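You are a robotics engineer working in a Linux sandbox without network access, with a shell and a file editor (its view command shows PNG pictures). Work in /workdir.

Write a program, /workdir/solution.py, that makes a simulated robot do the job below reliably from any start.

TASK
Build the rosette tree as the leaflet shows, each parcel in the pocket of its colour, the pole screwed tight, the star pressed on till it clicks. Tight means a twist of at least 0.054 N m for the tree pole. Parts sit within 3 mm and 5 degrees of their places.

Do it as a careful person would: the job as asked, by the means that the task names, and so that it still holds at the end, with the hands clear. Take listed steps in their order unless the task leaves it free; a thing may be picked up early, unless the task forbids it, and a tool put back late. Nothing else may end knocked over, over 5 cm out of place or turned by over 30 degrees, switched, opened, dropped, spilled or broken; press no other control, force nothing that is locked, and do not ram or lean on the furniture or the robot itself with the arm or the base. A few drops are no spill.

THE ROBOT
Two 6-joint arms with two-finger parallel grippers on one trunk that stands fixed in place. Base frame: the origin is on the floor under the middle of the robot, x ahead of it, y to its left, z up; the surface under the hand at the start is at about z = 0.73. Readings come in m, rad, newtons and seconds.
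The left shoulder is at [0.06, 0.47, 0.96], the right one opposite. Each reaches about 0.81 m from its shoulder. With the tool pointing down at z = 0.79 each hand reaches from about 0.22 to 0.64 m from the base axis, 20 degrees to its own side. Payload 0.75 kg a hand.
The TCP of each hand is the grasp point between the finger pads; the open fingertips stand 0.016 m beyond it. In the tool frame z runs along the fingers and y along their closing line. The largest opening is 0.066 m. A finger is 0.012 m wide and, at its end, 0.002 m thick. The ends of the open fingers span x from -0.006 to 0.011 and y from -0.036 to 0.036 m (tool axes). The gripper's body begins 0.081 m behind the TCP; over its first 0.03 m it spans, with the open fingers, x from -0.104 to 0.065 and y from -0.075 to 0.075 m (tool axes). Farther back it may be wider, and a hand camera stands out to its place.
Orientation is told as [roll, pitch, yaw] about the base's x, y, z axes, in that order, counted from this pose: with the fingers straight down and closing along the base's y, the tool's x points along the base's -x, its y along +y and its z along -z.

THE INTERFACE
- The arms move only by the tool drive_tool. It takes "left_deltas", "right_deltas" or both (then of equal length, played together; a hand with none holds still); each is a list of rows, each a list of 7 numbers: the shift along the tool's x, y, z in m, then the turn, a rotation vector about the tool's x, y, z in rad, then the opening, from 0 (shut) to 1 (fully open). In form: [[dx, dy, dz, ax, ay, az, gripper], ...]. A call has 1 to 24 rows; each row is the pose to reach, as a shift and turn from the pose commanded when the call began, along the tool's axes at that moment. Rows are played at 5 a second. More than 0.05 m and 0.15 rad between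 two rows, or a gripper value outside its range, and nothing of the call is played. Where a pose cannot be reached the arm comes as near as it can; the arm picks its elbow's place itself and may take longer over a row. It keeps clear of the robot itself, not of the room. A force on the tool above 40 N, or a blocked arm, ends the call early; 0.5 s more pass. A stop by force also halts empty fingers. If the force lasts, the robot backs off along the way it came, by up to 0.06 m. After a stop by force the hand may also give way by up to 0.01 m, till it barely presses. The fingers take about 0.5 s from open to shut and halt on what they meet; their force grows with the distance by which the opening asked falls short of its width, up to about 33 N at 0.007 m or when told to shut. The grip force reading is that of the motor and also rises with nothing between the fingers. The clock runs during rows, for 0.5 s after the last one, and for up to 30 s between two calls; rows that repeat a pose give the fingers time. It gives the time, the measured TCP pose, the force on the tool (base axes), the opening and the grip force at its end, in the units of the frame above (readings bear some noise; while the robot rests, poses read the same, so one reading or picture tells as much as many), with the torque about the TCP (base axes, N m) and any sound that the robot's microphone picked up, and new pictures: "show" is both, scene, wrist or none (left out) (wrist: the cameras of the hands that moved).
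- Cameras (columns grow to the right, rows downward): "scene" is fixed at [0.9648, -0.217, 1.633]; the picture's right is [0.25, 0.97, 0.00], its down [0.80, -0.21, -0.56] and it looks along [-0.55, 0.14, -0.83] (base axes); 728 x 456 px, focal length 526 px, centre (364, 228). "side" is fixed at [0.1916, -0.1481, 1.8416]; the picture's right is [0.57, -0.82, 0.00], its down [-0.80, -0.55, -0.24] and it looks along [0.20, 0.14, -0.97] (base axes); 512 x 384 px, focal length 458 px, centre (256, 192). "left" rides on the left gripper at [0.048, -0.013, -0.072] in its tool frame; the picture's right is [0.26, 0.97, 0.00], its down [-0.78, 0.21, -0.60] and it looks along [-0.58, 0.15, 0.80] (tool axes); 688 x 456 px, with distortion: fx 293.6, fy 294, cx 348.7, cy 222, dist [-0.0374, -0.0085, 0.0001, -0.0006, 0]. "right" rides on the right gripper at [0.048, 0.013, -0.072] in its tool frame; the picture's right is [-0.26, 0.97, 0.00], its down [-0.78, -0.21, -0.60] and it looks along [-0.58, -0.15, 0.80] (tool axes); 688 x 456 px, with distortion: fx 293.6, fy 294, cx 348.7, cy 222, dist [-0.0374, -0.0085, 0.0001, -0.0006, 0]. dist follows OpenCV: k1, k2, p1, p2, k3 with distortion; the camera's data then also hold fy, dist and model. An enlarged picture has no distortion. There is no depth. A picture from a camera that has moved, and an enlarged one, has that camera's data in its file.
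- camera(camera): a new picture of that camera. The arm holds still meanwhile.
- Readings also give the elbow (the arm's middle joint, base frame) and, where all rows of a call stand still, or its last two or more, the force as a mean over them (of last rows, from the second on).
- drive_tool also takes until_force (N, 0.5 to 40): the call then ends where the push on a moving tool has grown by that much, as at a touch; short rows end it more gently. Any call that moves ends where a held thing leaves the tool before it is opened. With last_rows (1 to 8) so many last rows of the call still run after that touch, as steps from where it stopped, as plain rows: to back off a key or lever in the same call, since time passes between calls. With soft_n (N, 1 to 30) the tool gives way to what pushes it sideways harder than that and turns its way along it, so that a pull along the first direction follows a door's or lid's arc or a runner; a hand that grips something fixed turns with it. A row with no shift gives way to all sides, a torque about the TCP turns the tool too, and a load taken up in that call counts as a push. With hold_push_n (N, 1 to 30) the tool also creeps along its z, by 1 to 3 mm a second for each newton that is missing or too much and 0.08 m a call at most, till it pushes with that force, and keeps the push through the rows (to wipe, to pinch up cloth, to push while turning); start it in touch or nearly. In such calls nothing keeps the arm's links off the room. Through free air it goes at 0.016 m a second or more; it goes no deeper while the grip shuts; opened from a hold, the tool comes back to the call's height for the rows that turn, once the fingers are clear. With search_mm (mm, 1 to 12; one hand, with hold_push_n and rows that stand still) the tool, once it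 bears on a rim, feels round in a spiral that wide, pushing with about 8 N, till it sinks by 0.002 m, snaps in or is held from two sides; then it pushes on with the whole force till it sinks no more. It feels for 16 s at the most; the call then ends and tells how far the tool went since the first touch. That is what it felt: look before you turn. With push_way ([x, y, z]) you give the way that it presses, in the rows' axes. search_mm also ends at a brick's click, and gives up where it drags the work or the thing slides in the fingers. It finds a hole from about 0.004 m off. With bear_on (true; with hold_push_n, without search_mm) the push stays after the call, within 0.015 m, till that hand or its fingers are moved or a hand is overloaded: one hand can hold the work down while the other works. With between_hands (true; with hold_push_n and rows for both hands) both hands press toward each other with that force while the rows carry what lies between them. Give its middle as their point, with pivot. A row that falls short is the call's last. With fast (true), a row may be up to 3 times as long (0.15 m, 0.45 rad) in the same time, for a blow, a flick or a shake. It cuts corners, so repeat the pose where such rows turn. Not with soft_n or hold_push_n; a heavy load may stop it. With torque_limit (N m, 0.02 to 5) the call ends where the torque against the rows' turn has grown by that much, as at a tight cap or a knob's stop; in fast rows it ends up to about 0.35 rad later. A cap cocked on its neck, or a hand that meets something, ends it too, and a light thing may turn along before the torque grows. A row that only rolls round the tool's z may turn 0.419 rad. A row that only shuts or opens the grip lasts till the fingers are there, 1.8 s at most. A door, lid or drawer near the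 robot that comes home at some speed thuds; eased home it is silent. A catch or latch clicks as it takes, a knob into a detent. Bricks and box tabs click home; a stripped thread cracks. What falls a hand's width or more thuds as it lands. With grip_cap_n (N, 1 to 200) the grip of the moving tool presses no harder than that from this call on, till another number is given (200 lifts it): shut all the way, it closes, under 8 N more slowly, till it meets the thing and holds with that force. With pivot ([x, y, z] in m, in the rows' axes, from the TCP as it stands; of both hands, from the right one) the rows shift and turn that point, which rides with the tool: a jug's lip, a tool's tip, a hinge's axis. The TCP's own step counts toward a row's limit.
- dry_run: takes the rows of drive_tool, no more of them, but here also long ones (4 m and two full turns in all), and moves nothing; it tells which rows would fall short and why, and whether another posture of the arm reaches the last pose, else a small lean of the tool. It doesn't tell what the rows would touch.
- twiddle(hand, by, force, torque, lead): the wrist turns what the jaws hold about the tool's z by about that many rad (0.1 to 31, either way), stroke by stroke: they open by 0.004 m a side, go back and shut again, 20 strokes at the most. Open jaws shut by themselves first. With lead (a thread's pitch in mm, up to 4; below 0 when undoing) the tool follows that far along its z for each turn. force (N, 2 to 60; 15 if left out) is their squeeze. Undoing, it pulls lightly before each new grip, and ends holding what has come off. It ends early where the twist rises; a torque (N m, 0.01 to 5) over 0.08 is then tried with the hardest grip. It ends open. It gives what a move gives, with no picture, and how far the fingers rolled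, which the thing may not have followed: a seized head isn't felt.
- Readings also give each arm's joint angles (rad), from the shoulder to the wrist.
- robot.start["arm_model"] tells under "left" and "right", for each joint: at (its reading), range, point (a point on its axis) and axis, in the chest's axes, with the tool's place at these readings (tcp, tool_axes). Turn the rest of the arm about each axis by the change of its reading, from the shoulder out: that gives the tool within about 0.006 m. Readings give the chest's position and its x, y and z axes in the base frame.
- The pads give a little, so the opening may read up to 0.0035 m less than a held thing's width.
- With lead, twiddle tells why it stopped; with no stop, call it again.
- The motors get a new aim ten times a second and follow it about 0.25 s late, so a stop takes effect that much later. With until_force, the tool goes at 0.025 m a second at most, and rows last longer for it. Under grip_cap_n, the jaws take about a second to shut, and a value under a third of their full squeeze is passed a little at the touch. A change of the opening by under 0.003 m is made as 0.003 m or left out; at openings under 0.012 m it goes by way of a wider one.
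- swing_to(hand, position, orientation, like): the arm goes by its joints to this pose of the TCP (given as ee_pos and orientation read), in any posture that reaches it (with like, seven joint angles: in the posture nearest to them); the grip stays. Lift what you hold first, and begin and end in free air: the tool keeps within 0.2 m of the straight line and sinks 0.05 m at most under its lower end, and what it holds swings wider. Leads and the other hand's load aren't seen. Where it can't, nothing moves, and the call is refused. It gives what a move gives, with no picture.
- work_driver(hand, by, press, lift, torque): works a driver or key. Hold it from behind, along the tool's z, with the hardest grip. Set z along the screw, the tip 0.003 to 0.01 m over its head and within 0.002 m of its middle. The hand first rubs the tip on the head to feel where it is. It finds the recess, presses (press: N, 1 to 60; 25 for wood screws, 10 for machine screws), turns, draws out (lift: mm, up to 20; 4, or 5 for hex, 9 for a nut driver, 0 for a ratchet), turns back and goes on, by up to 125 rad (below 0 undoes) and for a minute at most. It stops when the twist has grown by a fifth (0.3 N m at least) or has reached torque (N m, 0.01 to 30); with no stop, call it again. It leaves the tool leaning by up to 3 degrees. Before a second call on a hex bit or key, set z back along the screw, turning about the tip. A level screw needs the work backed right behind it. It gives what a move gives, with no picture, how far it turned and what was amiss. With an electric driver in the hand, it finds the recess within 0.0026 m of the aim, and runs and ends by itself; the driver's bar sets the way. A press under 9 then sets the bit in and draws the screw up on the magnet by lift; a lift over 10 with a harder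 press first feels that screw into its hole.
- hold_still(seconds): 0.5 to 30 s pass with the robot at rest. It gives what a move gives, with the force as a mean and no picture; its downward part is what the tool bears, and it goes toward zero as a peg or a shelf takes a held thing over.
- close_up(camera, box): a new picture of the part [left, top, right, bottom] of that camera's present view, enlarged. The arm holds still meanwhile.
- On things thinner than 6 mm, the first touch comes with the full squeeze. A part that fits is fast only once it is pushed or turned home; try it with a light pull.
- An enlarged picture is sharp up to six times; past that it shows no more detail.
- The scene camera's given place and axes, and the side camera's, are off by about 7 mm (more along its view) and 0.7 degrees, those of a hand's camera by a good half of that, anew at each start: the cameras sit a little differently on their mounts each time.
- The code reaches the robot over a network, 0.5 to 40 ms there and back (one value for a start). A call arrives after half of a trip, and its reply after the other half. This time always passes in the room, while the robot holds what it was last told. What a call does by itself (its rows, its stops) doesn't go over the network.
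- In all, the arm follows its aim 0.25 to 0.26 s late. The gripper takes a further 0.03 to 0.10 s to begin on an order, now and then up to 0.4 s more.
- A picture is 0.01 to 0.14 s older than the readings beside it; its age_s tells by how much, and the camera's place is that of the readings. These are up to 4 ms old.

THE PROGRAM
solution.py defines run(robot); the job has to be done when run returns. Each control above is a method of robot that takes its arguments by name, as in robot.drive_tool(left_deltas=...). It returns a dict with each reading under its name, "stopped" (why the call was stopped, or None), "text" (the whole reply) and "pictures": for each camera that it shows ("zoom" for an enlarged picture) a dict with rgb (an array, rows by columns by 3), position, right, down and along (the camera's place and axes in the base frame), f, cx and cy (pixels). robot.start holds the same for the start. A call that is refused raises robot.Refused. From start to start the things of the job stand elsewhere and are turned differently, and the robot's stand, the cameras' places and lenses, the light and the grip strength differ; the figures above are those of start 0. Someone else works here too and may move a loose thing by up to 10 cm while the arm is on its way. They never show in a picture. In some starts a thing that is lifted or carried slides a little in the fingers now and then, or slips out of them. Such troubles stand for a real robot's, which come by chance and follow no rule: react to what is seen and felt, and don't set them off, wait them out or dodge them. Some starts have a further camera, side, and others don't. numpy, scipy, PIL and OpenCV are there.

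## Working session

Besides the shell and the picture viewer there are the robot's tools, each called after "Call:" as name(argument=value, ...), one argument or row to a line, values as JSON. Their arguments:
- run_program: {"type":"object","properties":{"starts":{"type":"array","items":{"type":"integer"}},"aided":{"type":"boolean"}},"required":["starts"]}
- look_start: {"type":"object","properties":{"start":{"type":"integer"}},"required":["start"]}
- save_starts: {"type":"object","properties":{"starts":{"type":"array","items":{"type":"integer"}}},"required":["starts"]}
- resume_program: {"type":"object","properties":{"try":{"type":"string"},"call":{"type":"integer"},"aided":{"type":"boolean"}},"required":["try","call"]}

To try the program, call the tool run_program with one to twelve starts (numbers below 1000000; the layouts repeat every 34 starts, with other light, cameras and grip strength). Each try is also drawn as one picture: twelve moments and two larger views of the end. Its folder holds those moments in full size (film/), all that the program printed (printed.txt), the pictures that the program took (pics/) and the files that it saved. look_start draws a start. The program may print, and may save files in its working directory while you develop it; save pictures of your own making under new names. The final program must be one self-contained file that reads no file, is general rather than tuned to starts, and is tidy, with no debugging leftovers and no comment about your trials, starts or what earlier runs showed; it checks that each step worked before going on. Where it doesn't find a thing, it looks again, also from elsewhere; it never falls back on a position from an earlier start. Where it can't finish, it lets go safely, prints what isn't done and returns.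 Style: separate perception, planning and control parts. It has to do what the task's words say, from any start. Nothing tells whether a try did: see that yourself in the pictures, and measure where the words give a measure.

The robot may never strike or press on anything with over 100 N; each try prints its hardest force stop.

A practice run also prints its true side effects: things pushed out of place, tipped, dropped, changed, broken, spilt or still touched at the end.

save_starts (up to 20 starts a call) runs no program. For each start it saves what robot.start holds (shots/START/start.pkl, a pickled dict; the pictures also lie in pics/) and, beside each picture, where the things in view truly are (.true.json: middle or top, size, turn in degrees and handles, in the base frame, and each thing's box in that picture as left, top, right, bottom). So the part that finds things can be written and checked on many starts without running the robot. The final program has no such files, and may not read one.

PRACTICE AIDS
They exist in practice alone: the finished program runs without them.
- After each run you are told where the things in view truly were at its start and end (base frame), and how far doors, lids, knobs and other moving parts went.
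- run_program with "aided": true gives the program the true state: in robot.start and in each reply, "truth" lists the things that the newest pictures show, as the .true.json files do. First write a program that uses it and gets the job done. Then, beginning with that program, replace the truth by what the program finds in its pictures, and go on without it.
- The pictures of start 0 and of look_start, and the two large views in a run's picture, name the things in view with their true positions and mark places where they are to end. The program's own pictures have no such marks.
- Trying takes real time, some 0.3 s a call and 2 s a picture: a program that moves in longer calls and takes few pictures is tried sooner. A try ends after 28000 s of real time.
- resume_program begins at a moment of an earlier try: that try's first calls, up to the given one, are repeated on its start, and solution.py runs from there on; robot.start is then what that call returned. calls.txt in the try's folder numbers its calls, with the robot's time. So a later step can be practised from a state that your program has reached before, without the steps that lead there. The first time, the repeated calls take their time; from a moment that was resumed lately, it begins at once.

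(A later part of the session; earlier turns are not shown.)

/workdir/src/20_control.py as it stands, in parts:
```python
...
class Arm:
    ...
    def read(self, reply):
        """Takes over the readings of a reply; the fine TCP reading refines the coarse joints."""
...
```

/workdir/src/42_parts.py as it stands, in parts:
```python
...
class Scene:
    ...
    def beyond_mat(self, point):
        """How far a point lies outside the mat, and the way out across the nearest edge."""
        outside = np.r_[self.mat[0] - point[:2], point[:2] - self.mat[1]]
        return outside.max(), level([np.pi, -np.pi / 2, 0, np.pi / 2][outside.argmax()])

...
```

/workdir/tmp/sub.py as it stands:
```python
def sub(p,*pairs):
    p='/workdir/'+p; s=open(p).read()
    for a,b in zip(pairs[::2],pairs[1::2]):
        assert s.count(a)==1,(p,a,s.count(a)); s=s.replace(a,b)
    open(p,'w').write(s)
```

```bash
cd /workdir && wc -l src/* && diff -r src_bak_067 src
```

```text
    18 src/00_header.py
   147 src/10_geometry.py
   195 src/15_shapes.py
   294 src/20_control.py
   140 src/30_views.py
   139 src/35_fit.py
   189 src/40_map.py
   309 src/42_parts.py
   210 src/45_finder.py
   155 src/47_gauge.py
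   128 src/50_plan.py
    72 src/52_sights.py
   221 src/55_choose.py
   206 src/60_crew.py
   460 src/65_build.py
  2883 total
diff -r src_bak_067/15_shapes.py src/15_shapes.py
145,146c145,149
<     hull = [(0, -15), (radius, -foot), (radius, 5.4 - foot), (11.1, -11.7)]
<     return Solid(lathe(hull + [(11, -11.6), (11, 0)] + BORE + [(5.55, -14)], [None] * 4 + ["wood"] * 2 + ["bore"] * 2))
---
>     lower = [(0, -13.9), (5.55, -13.9), (5.55, -14.05), (6.5, -15), (11, -15), (11, -14.5)]
>     hull = [(radius, -foot), (radius, 5.4 - foot), (11.1, -11.7)]
>     upper = [(11, -11.6), (11, 0), *BORE, (5.55, -13.5), (0, -13.5)]
>     bands = [None] + ["bore"] * 2 + ["wood"] * 2 + [None] * 2
>     return Solid(lathe(lower + hull + upper, bands + bands[::-1]))
diff -r src_bak_067/20_control.py src/20_control.py
26c26
<     is giving trouble, `visits` and `tries` list the places it has looked from and the grasps it has tried.
---
>     is giving trouble, `visits` and `tries` list the places it has looked from and the ways it has tried.
diff -r src_bak_067/42_parts.py src/42_parts.py
28c28
<         self.cost, self.width, self.lean = cost + 5 * abs(skew), width * (1 + 0.7 * abs(skew)) / 1000, lean
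---
>         self.cost, self.width = cost + 5 * abs(skew), width * (1 + 0.7 * abs(skew)) / 1000
74a75,78
>     def overturned(self):
>         return self.pose and self.pose.R[2, 2] < -0.5
> 
>     @property
150c154
<     grasps, strides, entered = tip_grasps(5.8), (0.003,), 0.0105
---
>     grasps, strides, entered, falls = tip_grasps(5.8), (0.003,), 0.0105, [(rot_y(np.pi), 0.017)]
168a173,181
> 
>     def somersault(self, heading):
>         """The poses that it takes from upside down to upright as it is rolled over its hub's edge and its rim."""
>         radius, foot, _ = self.pleats
>         first, poses = math.atan2(foot - 5.5, radius - 11), [Pose(rot_z(heading) @ rot_y(np.pi), self.pose.p)]
>         hinges = [(11, 0, first)] + [(radius, foot - 5.5, (np.pi / 2 - first) / 3)] * 3
>         for out, down, angle in hinges + [(radius, foot, angle) for angle in (0.25, 0.25, np.pi / 2 - 0.5)]:
>             poses.append(poses[-1] @ Pose().turned(rot_y(angle), np.array([out, 0, down]) / -1000))
>         return poses
diff -r src_bak_067/55_choose.py src/55_choose.py
72a73,89
>     def rollover(self, arm, rosette, heading):
>         """The best way to roll an overturned rosette over towards a heading, with one finger under its rim."""
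>         scene, grasp, poses = self.scene, rosette.grasps[0], rosette.somersault(heading)
>         apart, points = scene.tree() + scene.things(rosette), rosette.solid.cloud(0.009)
>         *swinging, landed = (Room(apart).distances(pose.apply(points)).min() for pose in poses[2:])
>         if min(swinging) < 0 or poses[-1].p[0] < scene.mat[0, 0] + 0.03:
>             return None
>         tips = [pose.apply([0.65 * rosette.radius - 0.002, 0, -0.012 if k else -0.004]) for k, pose in enumerate(poses)]
>         cost, runs = 1000 * max(0, 0.005 - landed) + 50 * max(0, scene.beyond_mat(poses[-1].p)[0] + 0.02), []
>         for side, lean, skew in itertools.product((-1, 1), (0.92, 0.7), (0, -0.3, 0.3, -0.6, 0.6)):
>             finger = Pose(rot_z(side * np.pi / 2), [0.0035, 0.001 + side * (grasp.width + WIDE_GAP) / 2, 0.016])
>             tools = [Pose(tool_axes(heading + skew, lean), tip) @ finger.inverse() for tip in tips[:-1]]
>             way = [backed_off(tools[0]), *tools, backed_off(tools[-1], 0.02)]
>             if run := best_run(arm, grasp, [way], scene.ground() + scene.spikes(rosette), apart):
>                 runs.append(run._replace(cost=run.cost + cost + 10 * (skew ** 2 + 0.92 - lean)))
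>         return cheapest(runs)
> 
135c152
<         scene, overturned = self.scene, part.kind == "parcel" and part.pose and part.pose.R[2, 2] < -0.5
---
>         scene, overturned = self.scene, part.kind == "parcel" and part.overturned
diff -r src_bak_067/60_crew.py src/60_crew.py
82c82,88
<         """Brings a lying part's pose up to date from close pictures."""
---
>         """Brings a lying part's pose up to date from close pictures.
> 
>         A rosette's hub looks alike at both ends, so its height has to tell which way up it is.
>         """
>         def unlikeliness(pose):
>             return abs(self.planner.afloat(part, pose)) + 0.003 * (pose.R[2, 2] * part.pose.R[2, 2] < 0)
> 
85,86c91,93
<         overturned = part.kind == "rosette" and self.planner.afloat(part, fit.pose) < -0.005
<         if overturned or fit.support < part.sure or tinted_share(part, fit, self.casts) < part.tinted:
---
>         if part.kind == "rosette":
>             fit.pose = min(fit.pose, fit.pose @ Pose(rot_y(np.pi), part.tip), key=unlikeliness)
>         if fit.support < part.sure or tinted_share(part, fit, self.casts) < part.tinted:
164a172,193
> 
>     def roll_over(self, rosette):
>         """Rights an overturned rosette as one turns a page, since its pleats bear no grip."""
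>         runs = {(arm, heading): self.planner.rollover(arm, rosette, heading)
>                 for arm in self.arms.values() for heading in np.arange(24) * np.pi / 12}
>         (arm, heading), planned = min(runs, key=lambda way: runs[way].cost if runs[way] else np.inf), rosette.pose
>         if not (run := runs[arm, heading]):
>             rosette.pose = None
>             raise Missing(f"there is no room to roll the {rosette.name} over")
>         arm.tries.append(heading)
>         self.park(arm.mate)
>         arm.grip(run.opening)
>         self.check_lying(rosette, self.watch(arm, run.joints[:1], rosette.centre, rosette.sight + 0.015), 0.01)
>         shift = rosette.pose.p - planned.p
>         if np.linalg.norm(shift) > 0.006:
>             raise Trouble(f"the {rosette.name} has shifted")
>         under, *arc = (pose.shifted(shift) for pose in run.poses[1:])
>         rosette.pose = None
>         arm.line(backed_off(under, 0.01), pace=0.6)
>         arm.home_in(under, lead=-0.005 * under.R[:, 2], tolerance=0.0015)
>         arm.through(arc, pace=0.3)
>         self.survey(self.scene.loose())
diff -r src_bak_067/65_build.py src/65_build.py
408a409,410
>         elif scene.due()[0].kind == "rosette" and scene.due()[0].overturned:
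>             self.roll_over(scene.due()[0])
```

```bash
cd /workdir && cat dev/build.sh dev/harness.py dev/flips.py; ls runs | tail -8
```

```text
#!/bin/bash
# usage: build.sh [dev files...]
cd /workdir
python3 - "$@" <<'P'
import glob,sys
parts=[open(f).read().strip('\n') for f in sorted(glob.glob('src/*.py'))]
if len(sys.argv)>1: parts+=[open('dev/devtools.py').read()]+[open(f).read() for f in sys.argv[1:]]
open('solution.py','w').write('\n\n\n'.join(parts)+'\n')
P
python3 -m py_compile solution.py
import types, traceback
SOL=types.ModuleType('sol'); sys.modules['sol']=SOL
for _n,_c in list(globals().items()):
    if isinstance(_c,type) and _c.__module__ in(__name__,'builtins','sol') and _n[0].isupper(): _c.__module__='sol'; setattr(SOL,_n,_c)
def _vget(s):
    d=dict(s.__dict__); d['rgb']=cv2.imencode('.jpg',s.rgb,[cv2.IMWRITE_JPEG_QUALITY,96,cv2.IMWRITE_JPEG_SAMPLING_FACTOR,cv2.IMWRITE_JPEG_SAMPLING_FACTOR_444])[1]; return d
def _vset(s,d): s.__dict__.update(d); s.rgb=cv2.imdecode(d['rgb'],1)
View.__getstate__=_vget; View.__setstate__=_vset
Arm.__getstate__=lambda s:{k:v for k,v in s.__dict__.items() if k not in('robot','reply')}
MAXT=24; MAXTIME=7200
class DEV: inner=[]; depth=0; troubles=0; robot=None; builder=None; t0=time.time(); n0=0; k=0
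def ncall(): return DEV.n0+(DEV.robot.n if DEV.robot else 0)
def log(*a):
    with open('log.txt','a') as o: print('#%d %.0fs'%(ncall(),time.time()-DEV.t0),*a,file=o)
def mm(v): return '['+' '.join('%.1f'%x for x in np.array(v)*1e3)+']'
def deg(v): return '['+' '.join('%.1f'%x for x in np.degrees(v))+']'
def solid_name(s):
    for n in 'POLE_HEEL BEAD TRUNK POLE POLE_TOP POLE_FOOT PARCEL BASE STAR'.split():
        if globals()[n].quads.shape==s.quads.shape and np.allclose(globals()[n].quads,s.quads): return n
    return 'ROSETTE'
def watch_gauge(f):
    def g(solid,views,pose,*a,**k):
        DEV.depth+=1
        try: fit=f(solid,views,pose,*a,**k)
        finally: DEV.depth-=1
        if f.__name__ in('gauge_rim','gauge_crosswise'): DEV.inner.append(fit)
        if f.__name__=='gauge_shown':
            inner,DEV.inner=DEV.inner,[]
            if DEV.robot:
                for one in (inner if solid.kind=='rosette' else inner[-1:]):
                    DEV.k+=1; name=f'g{DEV.k} {sys._getframe(2).f_code.co_name} {solid.name.replace(" ","_")}'
                    log('  ',name,'n%d sup %.2f'%(len(one.views),one.support),'d',mm(one.pose.p-pose.p),deg(rot_log(one.pose.R@pose.R.T)))
                    with open('gauges.pkl','ab') as o: pickle.dump(dict(k=DEV.k,name=name,fit=one,f=f.__name__,pose=pose,a=a,kw=k),o)
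            return fit
        if not DEV.depth: DEV.inner=[]
        if DEV.robot and not DEV.depth:
            if f.__name__=='gauge_lying': pose=solid.pose
            DEV.k+=1; who=sys._getframe(1).f_code.co_name; name=f'g{DEV.k} {who} {solid.name.replace(" ","_") if isinstance(solid,Part) else solid_name(solid)}'
            log('  ',name,'n%d sup %.2f'%(len(fit.views),fit.support),'d',mm(fit.pose.p-pose.p),deg(rot_log(fit.pose.R@pose.R.T)))
            with open('gauges.pkl','ab') as o: pickle.dump(dict(k=DEV.k,name=name,fit=fit,f=f.__name__,pose=pose,a=a if f.__name__!='gauge_lying' else a[:1],kw=k),o)
        return fit
    return g
gauge,gauge_held,gauge_lying,gauge_shown,gauge_crosswise,gauge_rim=map(watch_gauge,(gauge,gauge_held,gauge_lying,gauge_shown,gauge_crosswise,gauge_rim))
def wrap_method(cls,name,before=None,after=None):
    f=getattr(cls,name)
    def g(s,*a,**k):
        if before: before(s,*a,**k)
        r=f(s,*a,**k)
        if after: after(s,r,*a,**k)
        return r
    setattr(cls,name,g)
def checkpoint(b,*a):
    pickle.dump((b,ncall(),DEV.k),open(f'state_{ncall()}.pkl','wb'))
def _errand(b,e):
    if time.time()-DEV.t0>MAXTIME: raise KeyboardInterrupt
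    DEV.builder=b; checkpoint(b); r=e.take; log('ERRAND',e.part.name,r.arm.side,'lean %.2f'%math.acos(-r.poses[-1].R[2,2]),'cost %.1f'%e.cost,'at',mm(e.part.centre),'spot '+mm(e.spot.p) if e.spot else '')
wrap_method(Builder,'run_errand',_errand)
def _deliver(b,arm): checkpoint(b); log('DELIVER',arm.part.name,b.attempts)
wrap_method(Builder,'deliver',_deliver)
wrap_method(Builder,'recover',lambda b:log('RECOVER'))
_nudge=Arm.nudge; _play=Arm.play
def play(s,commands,**o):
    f=sys._getframe(1)
    if f.f_code.co_name=='nudge': L=f.f_locals; DEV.last=dict(side=s.side,q=s.q.copy(),motor=s.motor.copy(),prev=s.aim_joints.copy(),way=L['way'].copy(),target=L['target'].copy(),cmd=commands[0].copy(),free=L['floor'],learned={k:v.copy() for k,v in s.learned_lag.items()},J=L['J'].copy(),t0=s.reply and s.reply['t'],who=sys._getframe(3).f_code.co_name,part=s.part and s.part.name)
    return _play(s,commands,**o)
def nudge(s,*a,**k):
    r=_nudge(s,*a,**k)
    if DEV.robot:
        d=DEV.last; log('      nudge',mm(r),'step',mm(d['target']-d['motor']),'err',mm(s.motor-d['target']))
        with open('nudges.pkl','ab') as o: pickle.dump(dict(d,after=s.motor.copy(),miss=r,n=ncall(),t=s.reply['t'],force=s.force),o)
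    return r
Arm.nudge=nudge; Arm.play=play
wrap_method(Arm,'grip',None,lambda s,r,o,*a,**k:o==0 and log('   grip',s.width,s.reply[s.side+'_grasp_force']))
wrap_method(Arm,'press',None,lambda s,r,rest,f:log('   press',f,mm(s.pose.p-s.links.forward(rest+s.offsets).p),s.force,s.sounds))
wrap_method(Arm,'turn_with_mate',None,lambda s,r,*a:log('   TWIN',s.squeeze,s.mate.squeeze,s.width,s.mate.width,s.sounds,s.mate.sounds))
wrap_method(Planner,'twin_stroke',None,lambda s,r:DEV.robot and (log('   twin',[(x.arm.side,round(x.cost,1)) for x in r]),r or print('NO TWIN')))
wrap_method(Arm,'note',lambda s,r:'heard' in r['text'] and 'snap' not in r['text'] and print('#%d'%ncall(),[l for l in r['text'].splitlines() if l.startswith('heard')]))
_ts=tinted_share
def tinted_share(*a):
    r=_ts(*a); DEV.robot and log('      tinted %.2f'%r); return r
wrap_method(Builder,'adopt',None,lambda s,r,*a:log('   adopt shift',mm(r)))
wrap_method(Builder,'check_hanging_pole',None,lambda s,r,*a:log('   FOOT',mm((s.scene.base.inverse()@a[0].pose@a[0].hold).apply(s.scene.pole.tip))))
wrap_method(Builder,'pole_gap',None,lambda s,r,*a:log('   GAP %.2f'%(r*1e3)))
_ab=angle_between
def angle_between(a,b):
    r=_ab(a,b); f=sys._getframe(1)
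    if f.f_code.co_name=='enter': L=f.f_locals; log('   ENTRY depth %.1f off %.1f tilt %.0f slip'%(-L['z']*1e3,math.hypot(L['x'],L['y'])*1e3,np.degrees(r)),mm(L['slip']))
    return r
_build=Builder.step
def _step(b):
    try: _build(b)
    except (ValueError,IndexError,cv2.error): log(traceback.format_exc()); print('FAULT',traceback.format_exc()[-500:]); raise
Builder.step=_step
def _finder(s,scene,views,*a):
    if DEV.robot: pickle.dump(views,open(f'survey_{ncall()}.pkl','wb'))
wrap_method(Finder,'__init__',_finder)
wrap_method(Finder,'find_parts',None,lambda s,r,*a:DEV.robot and log('SURVEY missing:',[p.name for p in s.scene.loose() if not p.pose]))
_ti=Trouble.__init__
def _trouble(s,*a):
    _ti(s,*a)
    if DEV.robot:
        log('TROUBLE',*a); DEV.troubles+=1
        if DEV.troubles>=MAXT: raise KeyboardInterrupt
Trouble.__init__=_trouble
RESUME=None
_run=run
def run(robot):
    DEV.robot=robot=Rec(robot); DEV.t0=time.time()
    try:
        if RESUME:
            b,DEV.n0,DEV.k=pickle.load(open(RESUME,'rb')); robot.n0=DEV.n0
            for arm in b.arms.values():
                rested=arm.rested; arm.robot=robot; arm.read(robot.start) if arm.side+'_ee_pos' in robot.start else None; arm.rested=rested; arm.__dict__.setdefault('visits',[]); arm.__dict__.setdefault('tries',[])
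            b.scene.pole.colour='wood'; b.scene.pole.name='wood pole'; b.scene.__dict__.setdefault('refuted',[]); b.__dict__.setdefault('reseatings',2); l,r=b.arms.values(); l.mate,r.mate=r,l
            for p,f in zip(b.scene.parts,Scene().parts): p.__dict__.pop('gripped',0); p.__dict__.pop('shown',0); p.__dict__.update({k:v for k,v in f.__dict__.items() if k not in p.__dict__})
            if '_prep' in globals(): DEV.builder=b; _prep(b,robot)
            DEV.builder=b; t=b.build(); b.finish(); print('left',[p.name for p in b.scene.loose()],t)
        else: _run(robot)
    except (Exception,KeyboardInterrupt):
        if DEV.builder: checkpoint(DEV.builder)
        log(traceback.format_exc()); print('ABORT' if 'KeyboardInterrupt' in traceback.format_exc() else traceback.format_exc()[-700:])
    import resource; log('END rss',resource.getrusage(0).ru_maxrss//1024); print('calls',ncall(),'real %.0fs'%(time.time()-DEV.t0))
def plan_invert(b,part):
  for ks,roll,ways in (((12,),0,((1.75,0.095),(1.85,0.12))),((0,3,1),np.pi,((1.7,0.14),(1.85,0.16)))):
    runs=sorted(filter(None,(b.planner.take(arm,part,g,part.pose) for arm in b.arms.values() for g in [part.grasps[k] for k in ks])),key=lambda r:r.cost-8*r.grasp.pose.R[2,2])
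    for run in runs[:2]:
        if run.cost>10: continue
        arm=run.arm; pose,part.pose=part.pose,None; room=b.planner.room(arm); part.pose=pose; F=Figure(arm,0.04)
        spots=sorted(itertools.islice(b.planner.spots(part),6),key=lambda s:np.linalg.norm(s.p-part.centre))
        for lean,h in ways:
            if lean+math.acos(-run.grasp.pose.R[2,2])<2.55: continue
            for spot in [pose]+spots:
                for a in math.atan2(*(spot.p-arm.links.shoulder)[1::-1])+np.array([0,.4,-.4,.8,-.8,1.2,-1.2]):
                    R=tool_axes(a,lean)@rot_z(roll); T=Pose(R,np.r_[spot.p[:2],b.scene.mat_top+h]-R@PADS)
                    for J in joint_runs(arm.links,[T,backed_off(T,part.radius+0.01)]):
                        if posture_cost(arm.links,J)<6 and min(room.clearance(F.at(q)) for q in J)>0.004: return run,spot,J
def invert(b,part,rng):
    plan=plan_invert(b,part)
    if not plan: print('no plan',part.name); return
    run,spot,J=plan; b.take(part,run); arm=run.arm
    b.travel(arm,J[0]); arm.part=None; arm.grip(0.04); arm.line(backed_off(arm.pose,part.radius+0.01),1.0)
    part.pose=spot; print('FLIP',part.name,mm(spot.p)); return True
def right(b,todo,first=True):
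    S=b.scene; survey=b.survey; Builder.survey=lambda *a:None
    for rnd in range(2):
        if rnd or first: survey([p for p in todo])
        checkpoint(b)
        for part in list(todo):
            for n in range(4):
                if not part.pose: print(part.name,'no pose'); break
                print('#%d'%ncall(),part.name,mm(part.centre),'up %.2f'%part.pose.R[2,2],'afloat %.1f'%(1e3*b.planner.afloat(part,part.pose)))
                if rnd and not part.overturned: break
                try:
                    if part.overturned: log('ROLL',part.name); b.roll_over(part); print('  rolled'); break
                    e=b.planner.errand(part)
                    if not e: print(part.name,'no errand'); break
                    b.run_errand(e)
                    if b.holder: b.put_down(b.holder)
                    if part.pose.R[2,2]>0: print('  RIGHT'); todo.remove(part); break
                except Trouble as t:
                    print('  trouble',t); b.attempts=0
                    for arm in b.arms.values():
                        with contextlib.suppress(Trouble):
                            b.get_clear(arm)
                            if arm.part: b.put_down(arm)
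        if not todo: break
def run(robot):
    DEV.robot=robot=Rec(robot); b=DEV.builder=Builder(robot); b.first_survey(); S=b.scene
    seed=int(abs(S.base.p[0])*1e6); rng=np.random.default_rng(seed); R=[p for p in S.parts if p.kind=='rosette']
    todo=[]
    for part in [R[k] for k in ((0,3,5) if S.base.p[0]>0.56 else (1,4,6))]:
        try:
            if invert(b,part,rng): todo.append(part)
        except Trouble as t:
            print('trouble',t)
            for arm in b.arms.values():
                with contextlib.suppress(Trouble): b.get_clear(arm); arm.part=None; arm.grip(FULL_OPENING)
        if not part.pose: part.pose=Pose(None,np.r_[b.taken.arm.pose.apply([0,0,part.radius+0.025])[:2],S.mat_top+0.022])
    for p in todo: p.pose=None
    b.todo=todo; checkpoint(b)
    try: right(b,todo)
    except (Exception,KeyboardInterrupt): print(traceback.format_exc()[-900:])
    b.finish(); print('calls',ncall(),'real %.0fs'%(time.time()-DEV.t0))
066_start360
066_start363
066_start365
066_start366
067_start25
067_start8
068_start25
068_start8
```

```bash
cd /workdir && sed -n 55,95p src/55_choose.py; grep -n "tries" src/*; cat runs/068_start8/printed.txt; ls runs/068_start8; sed -n 395,460p src/65_build.py
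```

```text
    def take(self, arm, part, grasp, lying):
        """The best way to a part that lies, or is to lie, in some pose: from above, or from behind if it towers."""
        scene, tools = self.scene, [pose @ grasp.pose for pose in part.alike(lying)]
        if part.kind in ("pole", "star") and lying.R[2, 2] > 0.7:
            candidates = [[backed_off(tool), tool.shifted(UP * HOVER), tool] for tool in tools]
        else:
            candidates = [[tool.shifted(UP * HOVER * share) for share in (1, 0.35, 0)] for tool in tools]
        afloat = np.clip(self.afloat(part, lying), -0.01, 0.003)
        ground = [(frame.shifted(afloat * UP), shape) for frame, shape in scene.ground()]
        near, apart = ground + part.blocks_at(lying) + scene.spikes(part), scene.tree() + scene.things(part)
        best, least = None, grasp.cost + 2 * max(0, arm.tries.count(grasp) - 1)
        for gap, cost in [(WIDE_GAP, least), (NARROW_GAP, least + 2)]:
            if not best or best.cost > cost + 3:
                run = best_run(arm, grasp, candidates, near, apart, gap)
                best = cheapest([best, run and run._replace(cost=run.cost + cost)])
        return best

    def rollover(self, arm, rosette, heading):
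        """The best way to roll an overturned rosette over towards a heading, with one finger under its rim."""
        scene, grasp, poses = self.scene, rosette.grasps[0], rosette.somersault(heading)
        apart, points = scene.tree() + scene.things(rosette), rosette.solid.cloud(0.009)
        *swinging, landed = (Room(apart).distances(pose.apply(points)).min() for pose in poses[2:])
        if min(swinging) < 0 or poses[-1].p[0] < scene.mat[0, 0] + 0.03:
            return None
        tips = [pose.apply([0.65 * rosette.radius - 0.002, 0, -0.012 if k else -0.004]) for k, pose in enumerate(poses)]
        cost, runs = 1000 * max(0, 0.005 - landed) + 50 * max(0, scene.beyond_mat(poses[-1].p)[0] + 0.02), []
        for side, lean, skew in itertools.product((-1, 1), (0.92, 0.7), (0, -0.3, 0.3, -0.6, 0.6)):
            finger = Pose(rot_z(side * np.pi / 2), [0.0035, 0.001 + side * (grasp.width + WIDE_GAP) / 2, 0.016])
            tools = [Pose(tool_axes(heading + skew, lean), tip) @ finger.inverse() for tip in tips[:-1]]
            way = [backed_off(tools[0]), *tools, backed_off(tools[-1], 0.02)]
            if run := best_run(arm, grasp, [way], scene.ground() + scene.spikes(rosette), apart):
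                runs.append(run._replace(cost=run.cost + cost + 10 * (skew ** 2 + 0.92 - lean)))
        return cheapest(runs)

    def put(self, arm, part, grasp, hold):
        """The best way to bring a part to its seat and to leave it; `hold` is its pose in the tool's frame."""
        scene, seat = self.scene, self.scene.seat(part)
        if part.kind == "pole":
            return self.stroke(arm, grasp, hold)
        rise = 0.04 if part.kind == "parcel" else scene.pole.pose.p[2] - seat.p[2] + part.height + 0.025
src/20_control.py:26:    is giving trouble, `visits` and `tries` list the places it has looked from and the ways it has tried.
src/20_control.py:38:        self.opening, self.sounds, self.visits, self.tries, self.rested = FULL_OPENING, [], [], [], False
src/47_gauge.py:30:    """Fits a part where it is believed to lie, and tries some rival poses if that is not convincing."""
src/55_choose.py:66:        best, least = None, grasp.cost + 2 * max(0, arm.tries.count(grasp) - 1)
src/60_crew.py:120:        arm.tries.append(run.grasp)
src/60_crew.py:181:        arm.tries.append(heading)
src/65_build.py:431:                arm.visits, arm.tries = [], []
FLIP huge cream rosette [586.8 -364.4 759.2]
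FLIP small green rosette [439.9 -332.1 759.2]
FLIP tiny green rosette [325.5 -323.5 758.2]
#265 huge cream rosette up 0.99 afloat -2.0 hub
  trouble the huge cream rosette has shifted
#270 huge cream rosette up -1.00 afloat -0.6 pinch
  trouble the huge cream rosette does not lie as it was seen
huge cream rosette no pose
#303 small green rosette up 1.00 afloat -17.1 hub
  trouble the small green rosette has shifted
#310 small green rosette up -1.00 afloat -0.2 pinch
  RIGHT
#346 tiny green rosette up 0.72 afloat -14.4 hub
  trouble the tiny green rosette does not lie as it was seen
tiny green rosette no pose
#449 huge cream rosette up 0.83 afloat -45.3 hub
  trouble the huge cream rosette does not lie as it was seen
huge cream rosette no pose
#454 tiny green rosette up 0.64 afloat -28.3 hub
  trouble the tiny green rosette does not lie as it was seen
tiny green rosette no pose
calls 462 real 671s
calls.log
calls.txt
film
film.png
gauges.pkl
log.txt
nudges.pkl
pics
printed.txt
solution.py
state_167.pkl
state_265.pkl
state_270.pkl
state_303.pkl
state_310.pkl
state_346.pkl
state_449.pkl
state_454.pkl
survey_265.pkl
survey_449.pkl
survey_94.pkl
            self.survey([part for part in scene.loose() if not self.unfastened or part is not self.unfastened[0]])
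            self.rescues = max(self.rescues, 1)

    def step(self):
        """Does the next thing that has to be done."""
        scene = self.scene
        if not scene.base:
            self.first_survey()
            if not all(part.pose for part in scene.parts):
                raise Missing("not all parts have been found")
        elif self.unfastened:
            self.fasten(*self.unfastened)
        elif self.holder:
            self.deliver(self.holder)
        elif scene.due()[0].kind == "rosette" and scene.due()[0].overturned:
            self.roll_over(scene.due()[0])
        elif self.rescues:
            errand = self.planner.rescue()
            self.rescues = self.rescues - 1 if errand else 0
            if errand:
                self.run_errand(errand)
        elif errand := self.planner.next_errand():
            self.run_errand(errand)
        else:
            for part in scene.due():
                part.pose = None
            raise Missing(f"there is no way to bring the {part.name}")

    def build(self):
        """Works until all is placed or one part has met too many setbacks; gives the last trouble, if any is left."""
        trouble, setbacks = None, collections.Counter()
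        for _ in range(self.STEPS):
            left = len(self.scene.loose())
            if not left or setbacks[left] > self.SETBACKS:
                break
            for arm in self.arms.values() if not setbacks[left] else ():
                arm.visits, arm.tries = [], []
            try:
                if trouble and self.scene.base:
                    self.recover()
                else:
                    self.step()
                trouble = None
            except (Trouble, ValueError, IndexError, cv2.error) as new:
                print(f"Setback: {new}.")
                trouble = new
                setbacks[left] += 4 if isinstance(new, Blocked) else 1
        return trouble

    def finish(self):
        """Lays down what is still held and takes both hands away."""
        for arm in self.arms.values() if self.scene.base else ():
            with contextlib.suppress(Trouble):
                self.get_clear(arm)
                if arm.part:
                    self.put_down(arm)
            with contextlib.suppress(Trouble):
                self.park(arm)


def run(robot):
    builder = Builder(robot)
    trouble = builder.build()
    builder.finish()
    left = [part.name for part in builder.scene.loose()]
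    print(f"Not done ({trouble}); not in place: {', '.join(left)}" if left else "The tree is built.")
```

```bash
cd /workdir && cat > tmp/e1.py <<'E'
exec(open('tmp/sub.py').read())
sub('src/55_choose.py', """        cost, runs = 1000 * max(0, 0.005 - landed) + 50 * max(0, scene.beyond_mat(poses[-1].p)[0] + 0.02), []
""", """        cost, runs = 3 * arm.tries.count(heading), []
        cost += 1000 * max(0, 0.005 - landed) + 50 * max(0, scene.beyond_mat(poses[-1].p)[0] + 0.02)
""")
E
python3 tmp/e1.py && dev/build.sh dev/harness.py dev/flips.py && echo ok
```

```text
ok
```

Call:
run_program(
  starts=[8,2],
)

```text
start 8: the program ran to its end; ended at 476 s after 407 calls; force stops 0; side effects: tr rosette on the floor; tr rosette broken; picture: runs/069_start8/film.png
truly, at the start (base frame, m): red toy parcel middle [0.4, -0.055, 0.751], turned -57.0 degrees; blue toy parcel middle [0.314, 0.113, 0.751], turned -72.0 degrees; red toy parcel middle [0.301, 0.001, 0.751], turned -58.0 degrees; blue toy parcel middle [0.624, -0.02, 0.751], turned -53.0 degrees; tree trunk middle [0.576, 0.132, 0.764], turned 25.0 degrees; giant green rosette middle [0.637, 0.313, 0.751], turned 76.0 degrees; red spacer bead middle [0.47, 0.341, 0.74], turned 163.0 degrees; huge cream rosette middle [0.585, -0.364, 0.75], turned 128.0 degrees; red spacer bead middle [0.37, 0.238, 0.744], turned 103.0 degrees; large green rosette middle [0.507, -0.175, 0.75], turned 171.0 degrees; red spacer bead middle [0.421, 0.349, 0.735], turned 46.0 degrees; medium cream rosette middle [0.428, 0.133, 0.75], turned -177.0 degrees; red spacer bead middle [0.505, 0.109, 0.744], turned 51.0 degrees; small green rosette middle [0.439, -0.333, 0.75], turned 79.0 degrees; red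 spacer bead middle [0.346, 0.057, 0.744], turned -22.0 degrees; little cream rosette middle [0.331, 0.306, 0.749], turned -75.0 degrees
truly, at the end (base frame, m): red toy parcel middle [0.4, -0.055, 0.751], turned -57.0 degrees; blue toy parcel middle [0.314, 0.113, 0.751], turned -72.0 degrees; red toy parcel middle [0.301, 0.001, 0.751], turned -58.0 degrees; blue toy parcel middle [0.624, -0.02, 0.751], turned -53.0 degrees; tree trunk middle [0.576, 0.132, 0.764], turned 25.0 degrees; giant green rosette middle [0.637, 0.313, 0.751], turned 76.0 degrees; red spacer bead middle [0.47, 0.341, 0.74], turned 163.0 degrees; huge cream rosette middle [0.579, -0.236, 0.755], turned 32.0 degrees; red spacer bead middle [0.37, 0.238, 0.744], turned 103.0 degrees; large green rosette middle [0.507, -0.175, 0.75], turned 171.0 degrees; red spacer bead middle [0.421, 0.349, 0.735], turned 46.0 degrees; medium cream rosette middle [0.428, 0.133, 0.75], turned -177.0 degrees; red spacer bead middle [0.505, 0.109, 0.744], turned 51.0 degrees; small green rosette middle [0.428, -0.366, 0.74], turned 154.0 degrees; red spacer bead middle [0.346, 0.057, 0.744], turned -22.0 degrees; little cream rosette middle [0.331, 0.306, 0.749], turned -75.0 degrees
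FLIP huge cream rosette [586.4 -365.2 759.2]
FLIP small green rosette [440.3 -332.6 758.9]
#165 ['heard: thud']
FLIP tiny green rosette [326.5 -324.5 757.4]
#264 huge cream rosette [560.7 -385.3 746.7] up -1.00 afloat 0.7
  trouble the huge cream rosette has shifted
#269 huge cream rosette [564.9 -382.2 741.7] up -1.00 afloat -4.2
  rolled
#282 small green rosette [426.7 -364.9 739.5] up 0.98 afloat -0.3
  trouble the small green rosette does not lie as it was seen
small green rosette no pose
#287 tiny green rosette [460.2 -378.1 727.5] up 0.57 afloat -22.7
  trouble the tiny green rosette does not lie as it was seen
tiny green rosette no pose
#391 huge cream rosette [580.4 -235.8 745.8] up 1.00 afloat 2.4
#391 small green rosette [432.2 -370.9 748.3] up -0.90 afloat 0.2
  rolled
tiny green rosette no pose
calls 404 real 544s

start 2: the program ran to its end; ended at 470 s after 422 calls; force stops 0; side effects: none; picture: runs/069_start2/film.png
truly, at the start (base frame, m): red toy parcel middle [0.304, -0.143, 0.751], turned -95.0 degrees; blue toy parcel middle [0.337, 0.058, 0.751], turned 92.0 degrees; red toy parcel middle [0.341, -0.006, 0.751], turned 98.0 degrees; blue toy parcel middle [0.611, -0.047, 0.751], turned -10.0 degrees; tree trunk middle [0.627, 0.187, 0.764], turned -17.0 degrees; giant green rosette middle [0.635, 0.319, 0.751], turned -116.0 degrees; red spacer bead middle [0.349, 0.302, 0.744], turned 139.0 degrees; huge cream rosette middle [0.601, -0.336, 0.751], turned 57.0 degrees; red spacer bead middle [0.473, 0.343, 0.74], turned 124.0 degrees; large green rosette middle [0.492, -0.167, 0.75], turned -90.0 degrees; red spacer bead middle [0.49, 0.411, 0.735], turned 88.0 degrees; medium cream rosette middle [0.492,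 0.14, 0.75], turned -90.0 degrees; red spacer bead middle [0.412, 0.045, 0.744], turned -90.0 degrees; small green rosette middle [0.444, -0.352, 0.75], turned -143.0 degrees; red spacer bead middle [0.354, 0.103, 0.744], turned -29.0 degrees; little cream rosette middle [0.316, 0.17, 0.749], turned 178.0 degrees
truly, at the end (base frame, m): red toy parcel middle [0.304, -0.143, 0.751], turned -95.0 degrees; blue toy parcel middle [0.337, 0.058, 0.751], turned 92.0 degrees; red toy parcel middle [0.341, -0.006, 0.751], turned 98.0 degrees; blue toy parcel middle [0.611, -0.047, 0.751], turned -10.0 degrees; tree trunk middle [0.627, 0.187, 0.764], turned -17.0 degrees; giant green rosette middle [0.635, 0.319, 0.751], turned -116.0 degrees; red spacer bead middle [0.349, 0.302, 0.744], turned 139.0 degrees; huge cream rosette middle [0.693, -0.426, 0.742], turned 33.0 degrees; red spacer bead middle [0.473, 0.343, 0.74], turned 124.0 degrees; large green rosette middle [0.492, -0.167, 0.75], turned -90.0 degrees; red spacer bead middle [0.49, 0.411, 0.735], turned 88.0 degrees; medium cream rosette middle [0.492, 0.14, 0.75], turned -90.0 degrees; red spacer bead middle [0.412, 0.045, 0.744], turned -90.0 degrees; small green rosette middle [0.385, -0.326, 0.75], turned 118.0 degrees; red spacer bead middle [0.354, 0.103, 0.744], turned -29.0 degrees; little cream rosette middle [0.316, 0.17, 0.749], turned 178.0 degrees
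FLIP huge cream rosette [603.3 -335.0 759.0]
FLIP small green rosette [446.6 -351.9 756.6]
FLIP tiny green rosette [328.9 -252.9 755.6]
#267 huge cream rosette [592.4 -341.1 751.3] up -1.00 afloat -2.0
  rolled
#277 small green rosette [448.7 -386.0 744.0] up -0.99 afloat -1.5
  rolled
#287 tiny green rosette [296.6 -273.1 751.0] up -0.26 afloat -0.9
  RIGHT
#418 huge cream rosette [695.7 -424.8 731.5] up 1.00 afloat -2.3
#418 small green rosette [387.2 -325.7 740.5] up 1.00 afloat -0.4
calls 418 real 503s
```

View /workdir/runs/069_start8/film.png

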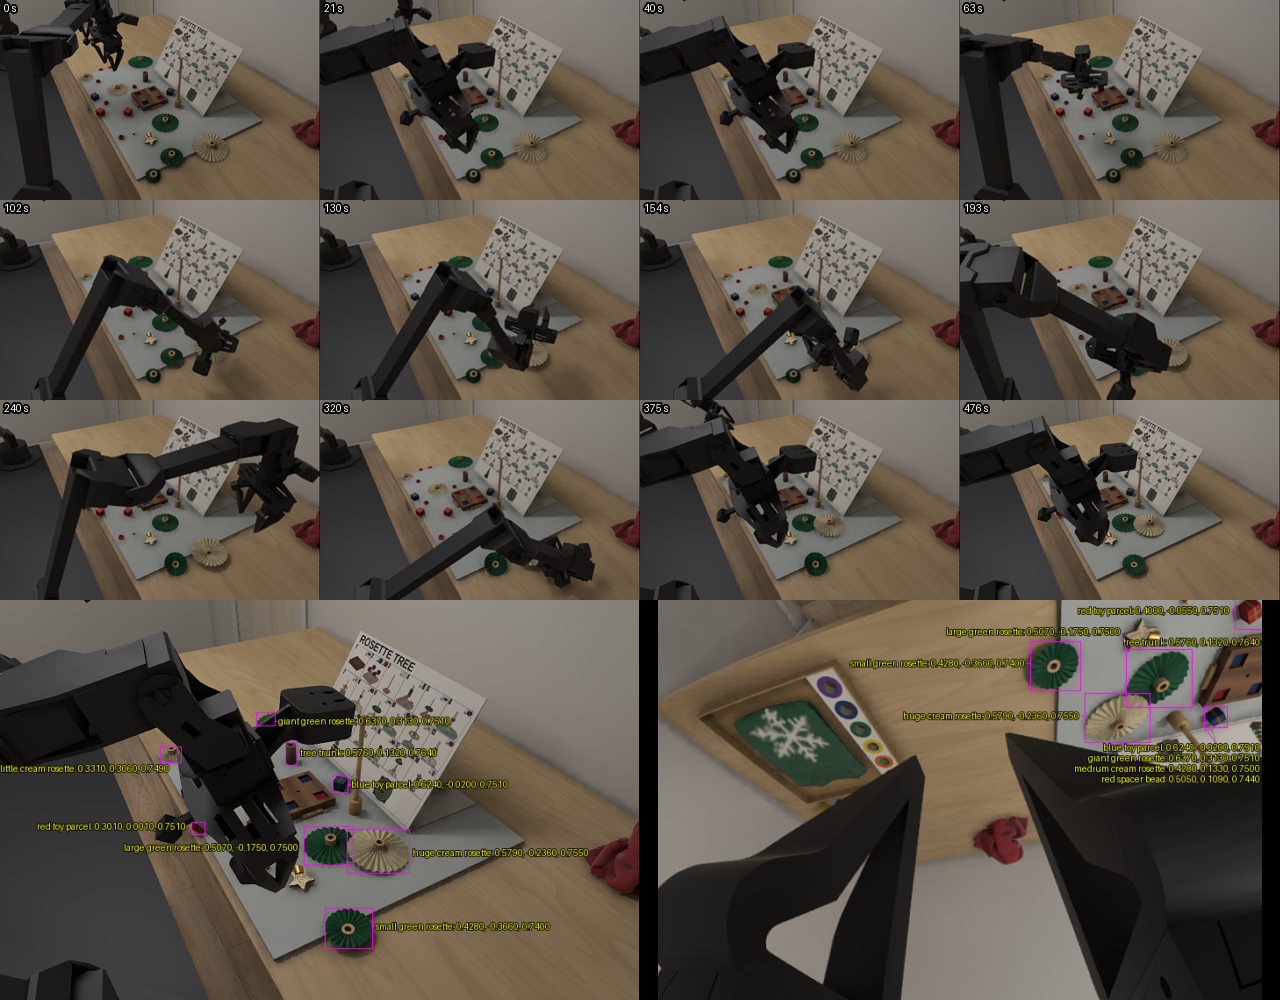

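```bash
cd /workdir && grep -v nudge runs/069_start8/log.txt | sed -n 1,80p; grep -n "thud" runs/069_start8/calls.log | head
```

```text
#94 88s SURVEY missing: []
#99 105s    g1 check_lying huge_cream_rosette n1 sup 0.58 d [-0.6 -1.6 -2.4] [0.0 -0.0 -1.9]
#99 105s       tinted 0.96
#104 110s    g2 check_lying huge_cream_rosette n2 sup 0.60 d [0.1 -0.0 0.1] [-0.1 -0.0 -0.1]
#104 110s       tinted 0.94
#110 117s    grip 0.0212 1.0
#125 145s    g3 check_lying small_green_rosette n1 sup 0.69 d [1.1 -1.0 -1.7] [0.0 0.0 0.7]
#125 145s       tinted 0.65
#130 150s    g4 check_lying small_green_rosette n2 sup 0.66 d [-0.1 -0.1 -0.4] [-0.0 -0.0 1.7]
#130 150s       tinted 0.64
#136 161s    grip 0.0217 0.6
#148 179s    g5 check_lying tiny_green_rosette n1 sup 0.73 d [-0.8 1.0 -1.1] [-0.1 -0.2 0.4]
#148 179s       tinted 0.46
#153 184s    g6 check_lying tiny_green_rosette n2 sup 0.68 d [0.0 0.1 -0.5] [0.9 -0.1 -1.2]
#153 184s       tinted 0.46
#159 190s    grip 0.0194 0.5
#264 310s SURVEY missing: []
#264 310s ROLL huge cream rosette
#269 336s    g7 check_lying huge_cream_rosette n1 sup 0.52 d [4.1 3.0 -5.0] [-0.2 0.1 0.9]
#269 336s       tinted 0.91
#269 336s TROUBLE the huge cream rosette has shifted
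#269 336s ROLL huge cream rosette
#273 348s    g8 check_lying huge_cream_rosette n1 sup 0.53 d [-0.6 2.7 -1.5] [-0.3 -0.0 -3.7]
#273 348s       tinted 0.94
#282 363s ERRAND small green rosette right lean 0.88 cost 0.2 at [426.7 -364.9 739.5] 
#287 369s    g9 check_lying small_green_rosette n1 sup 0.26 d [8.5 1.1 -27.6] [-22.6 -173.4 -38.5]
#287 369s TROUBLE the small green rosette does not lie as it was seen
#287 370s ERRAND tiny green rosette right lean 0.33 cost 0.1 at [460.2 -378.1 727.5] 
#291 376s    g10 check_lying tiny_green_rosette n1 sup 0.25 d [6.6 10.6 8.5] [-12.0 -3.4 14.7]
#291 376s TROUBLE the tiny green rosette does not lie as it was seen
#391 500s SURVEY missing: ['tiny green rosette']
#391 500s ROLL small green rosette
#396 527s    g11 check_lying small_green_rosette n1 sup 0.85 d [0.6 0.7 -0.4] [0.7 0.7 -0.6]
#396 528s       tinted 0.81
165:#165 drive_tool {'right_deltas': 3} | t: 189.9 ; right joints allow a turn about the tool's z of: [0.0, -5.934] ; heard: thud
```

```bash
cd /workdir && sed -n 394,403p runs/069_start8/calls.log | cut -c1-260; head -30 tmp/f8.py; ls runs/069_start8/*.pkl; grep -n "^#39[6-9]\|^#40" runs/069_start8/log.txt
```

```text
#394 swing_to {'hand': 'right', 'position': [0.49038202367545725, -0.40035576300058506, 0.8068403610502382], 'orientation': [0.9656075792759045, 0.016985465228928076, 0.7102707946085078], 'like': [-0.09918030476968 | t: 460.7
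#395 drive_tool {'right_deltas': 1} | t: 461.4 ; right joints allow a turn about the tool's z of: [3.84, -2.094]
#396 close_up {'camera': 'right', 'box': [231, 35, 444, 176]} | 3.11 times; it has an f, cx and cy of its own
#397 drive_tool {'right_deltas': 3} | t: 463.1 ; right joints allow a turn about the tool's z of: [4.014, -2.094]
#398 drive_tool {'right_deltas': 2} | t: 464.1 ; right joints allow a turn about the tool's z of: [4.014, -2.094]
#399 drive_tool {'right_deltas': 2} | t: 465.0 ; right joints allow a turn about the tool's z of: [4.014, -2.094]
#400 drive_tool {'right_deltas': 2} | t: 466.4 ; right joints allow a turn about the tool's z of: [4.014, -2.094]
#401 drive_tool {'right_deltas': 2} | t: 467.3 ; right joints allow a turn about the tool's z of: [4.014, -2.094]
#402 drive_tool {'right_deltas': 16} | t: 471.6 ; right joints allow a turn about the tool's z of: [3.84, -2.094]
#403 swing_to {'hand': 'right', 'position': [0.3635215273293092, -0.4198616639466085, 1.0146597607946428], 'orientation': [0.4553293334012446, -0.022622194638232784, 0.35113434362224827], 'like': [-0.10187275259251 | t: 473.6
exec(open('tmp/f2.py').read())
for k in map(int,sys.argv[1:]):
  b=start(layout(k)); S=b.scene; rng=np.random.default_rng(k)
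  for p in S.parts:
    if p.kind=='rosette':
        home=p.centre[:2].copy()
        for n in range(2):
            for _ in range(200):
                xy=home+(S.base.p[:2]-home)*rng.uniform(0,1)+rng.normal(0,0.04,2)
                if k==25 and p.size=='medium' and not n: xy=np.array([0.558,0.120])
                p.pose=Pose(rot_y(np.pi),np.r_[xy,S.mat_top-0.009*(S.beyond_mat(xy)[0]>0)])
                if Room(S.tree()+S.things(p)).distances(p.pose.apply(p.solid.cloud(0.009))).min()>0: break
            t=time.process_time(); R=[(r.cost,h,r) for a in b.arms.values() for h in np.arange(24)*np.pi/12 if (r:=b.planner.rollover(a,p,h))]
            R.sort(key=lambda x:x[0])
            if R:
                r=R[0][2]; low=r.poses[1].apply(fingers(r.opening).quads.reshape(-1,3)); i=low[:,2].argmin()
            print(k,p.name,mm(xy),'cpu %.0f'%(time.process_time()-t),len(R),[(round(float(c),1),round(np.degrees(h)),r.arm.side[0]) for c,h,r in R[:2]],R and mm(low[i]-p.pose.p),flush=True)
    p.pose,p.placed=S.seat(p),True
runs/069_start8/gauges.pkl
runs/069_start8/nudges.pkl
runs/069_start8/state_166.pkl
runs/069_start8/state_264.pkl
runs/069_start8/state_282.pkl
runs/069_start8/state_287.pkl
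runs/069_start8/state_391.pkl
runs/069_start8/survey_264.pkl
runs/069_start8/survey_391.pkl
runs/069_start8/survey_94.pkl
52:#396 527s    g11 check_lying small_green_rosette n1 sup 0.85 d [0.6 0.7 -0.4] [0.7 0.7 -0.6]
53:#396 528s       tinted 0.81
54:#398 530s       nudge [-0.0 -1.1 0.9] step [-14.5 -3.0 15.2 3.7 -16.8 -1.1] err [-2.4 1.6 -4.4 -0.5 8.2 -0.4]
55:#399 531s       nudge [-1.4 5.1 2.0] step [5.4 -2.2 13.7 2.6 -16.9 -2.4] err [12.3 -3.6 1.5 1.6 4.7 -0.8]
56:#400 535s       nudge [-1.3 1.5 1.4] step [-10.1 2.7 5.5 0.0 -11.4 -1.2] err [0.5 -3.6 7.5 7.3 1.4 -10.7]
57:#401 538s       nudge [-0.1 -0.3 0.3] step [-0.8 2.9 -6.2 -6.9 -2.8 9.8] err [-0.8 5.3 -7.7 0.7 11.2 0.5]
```

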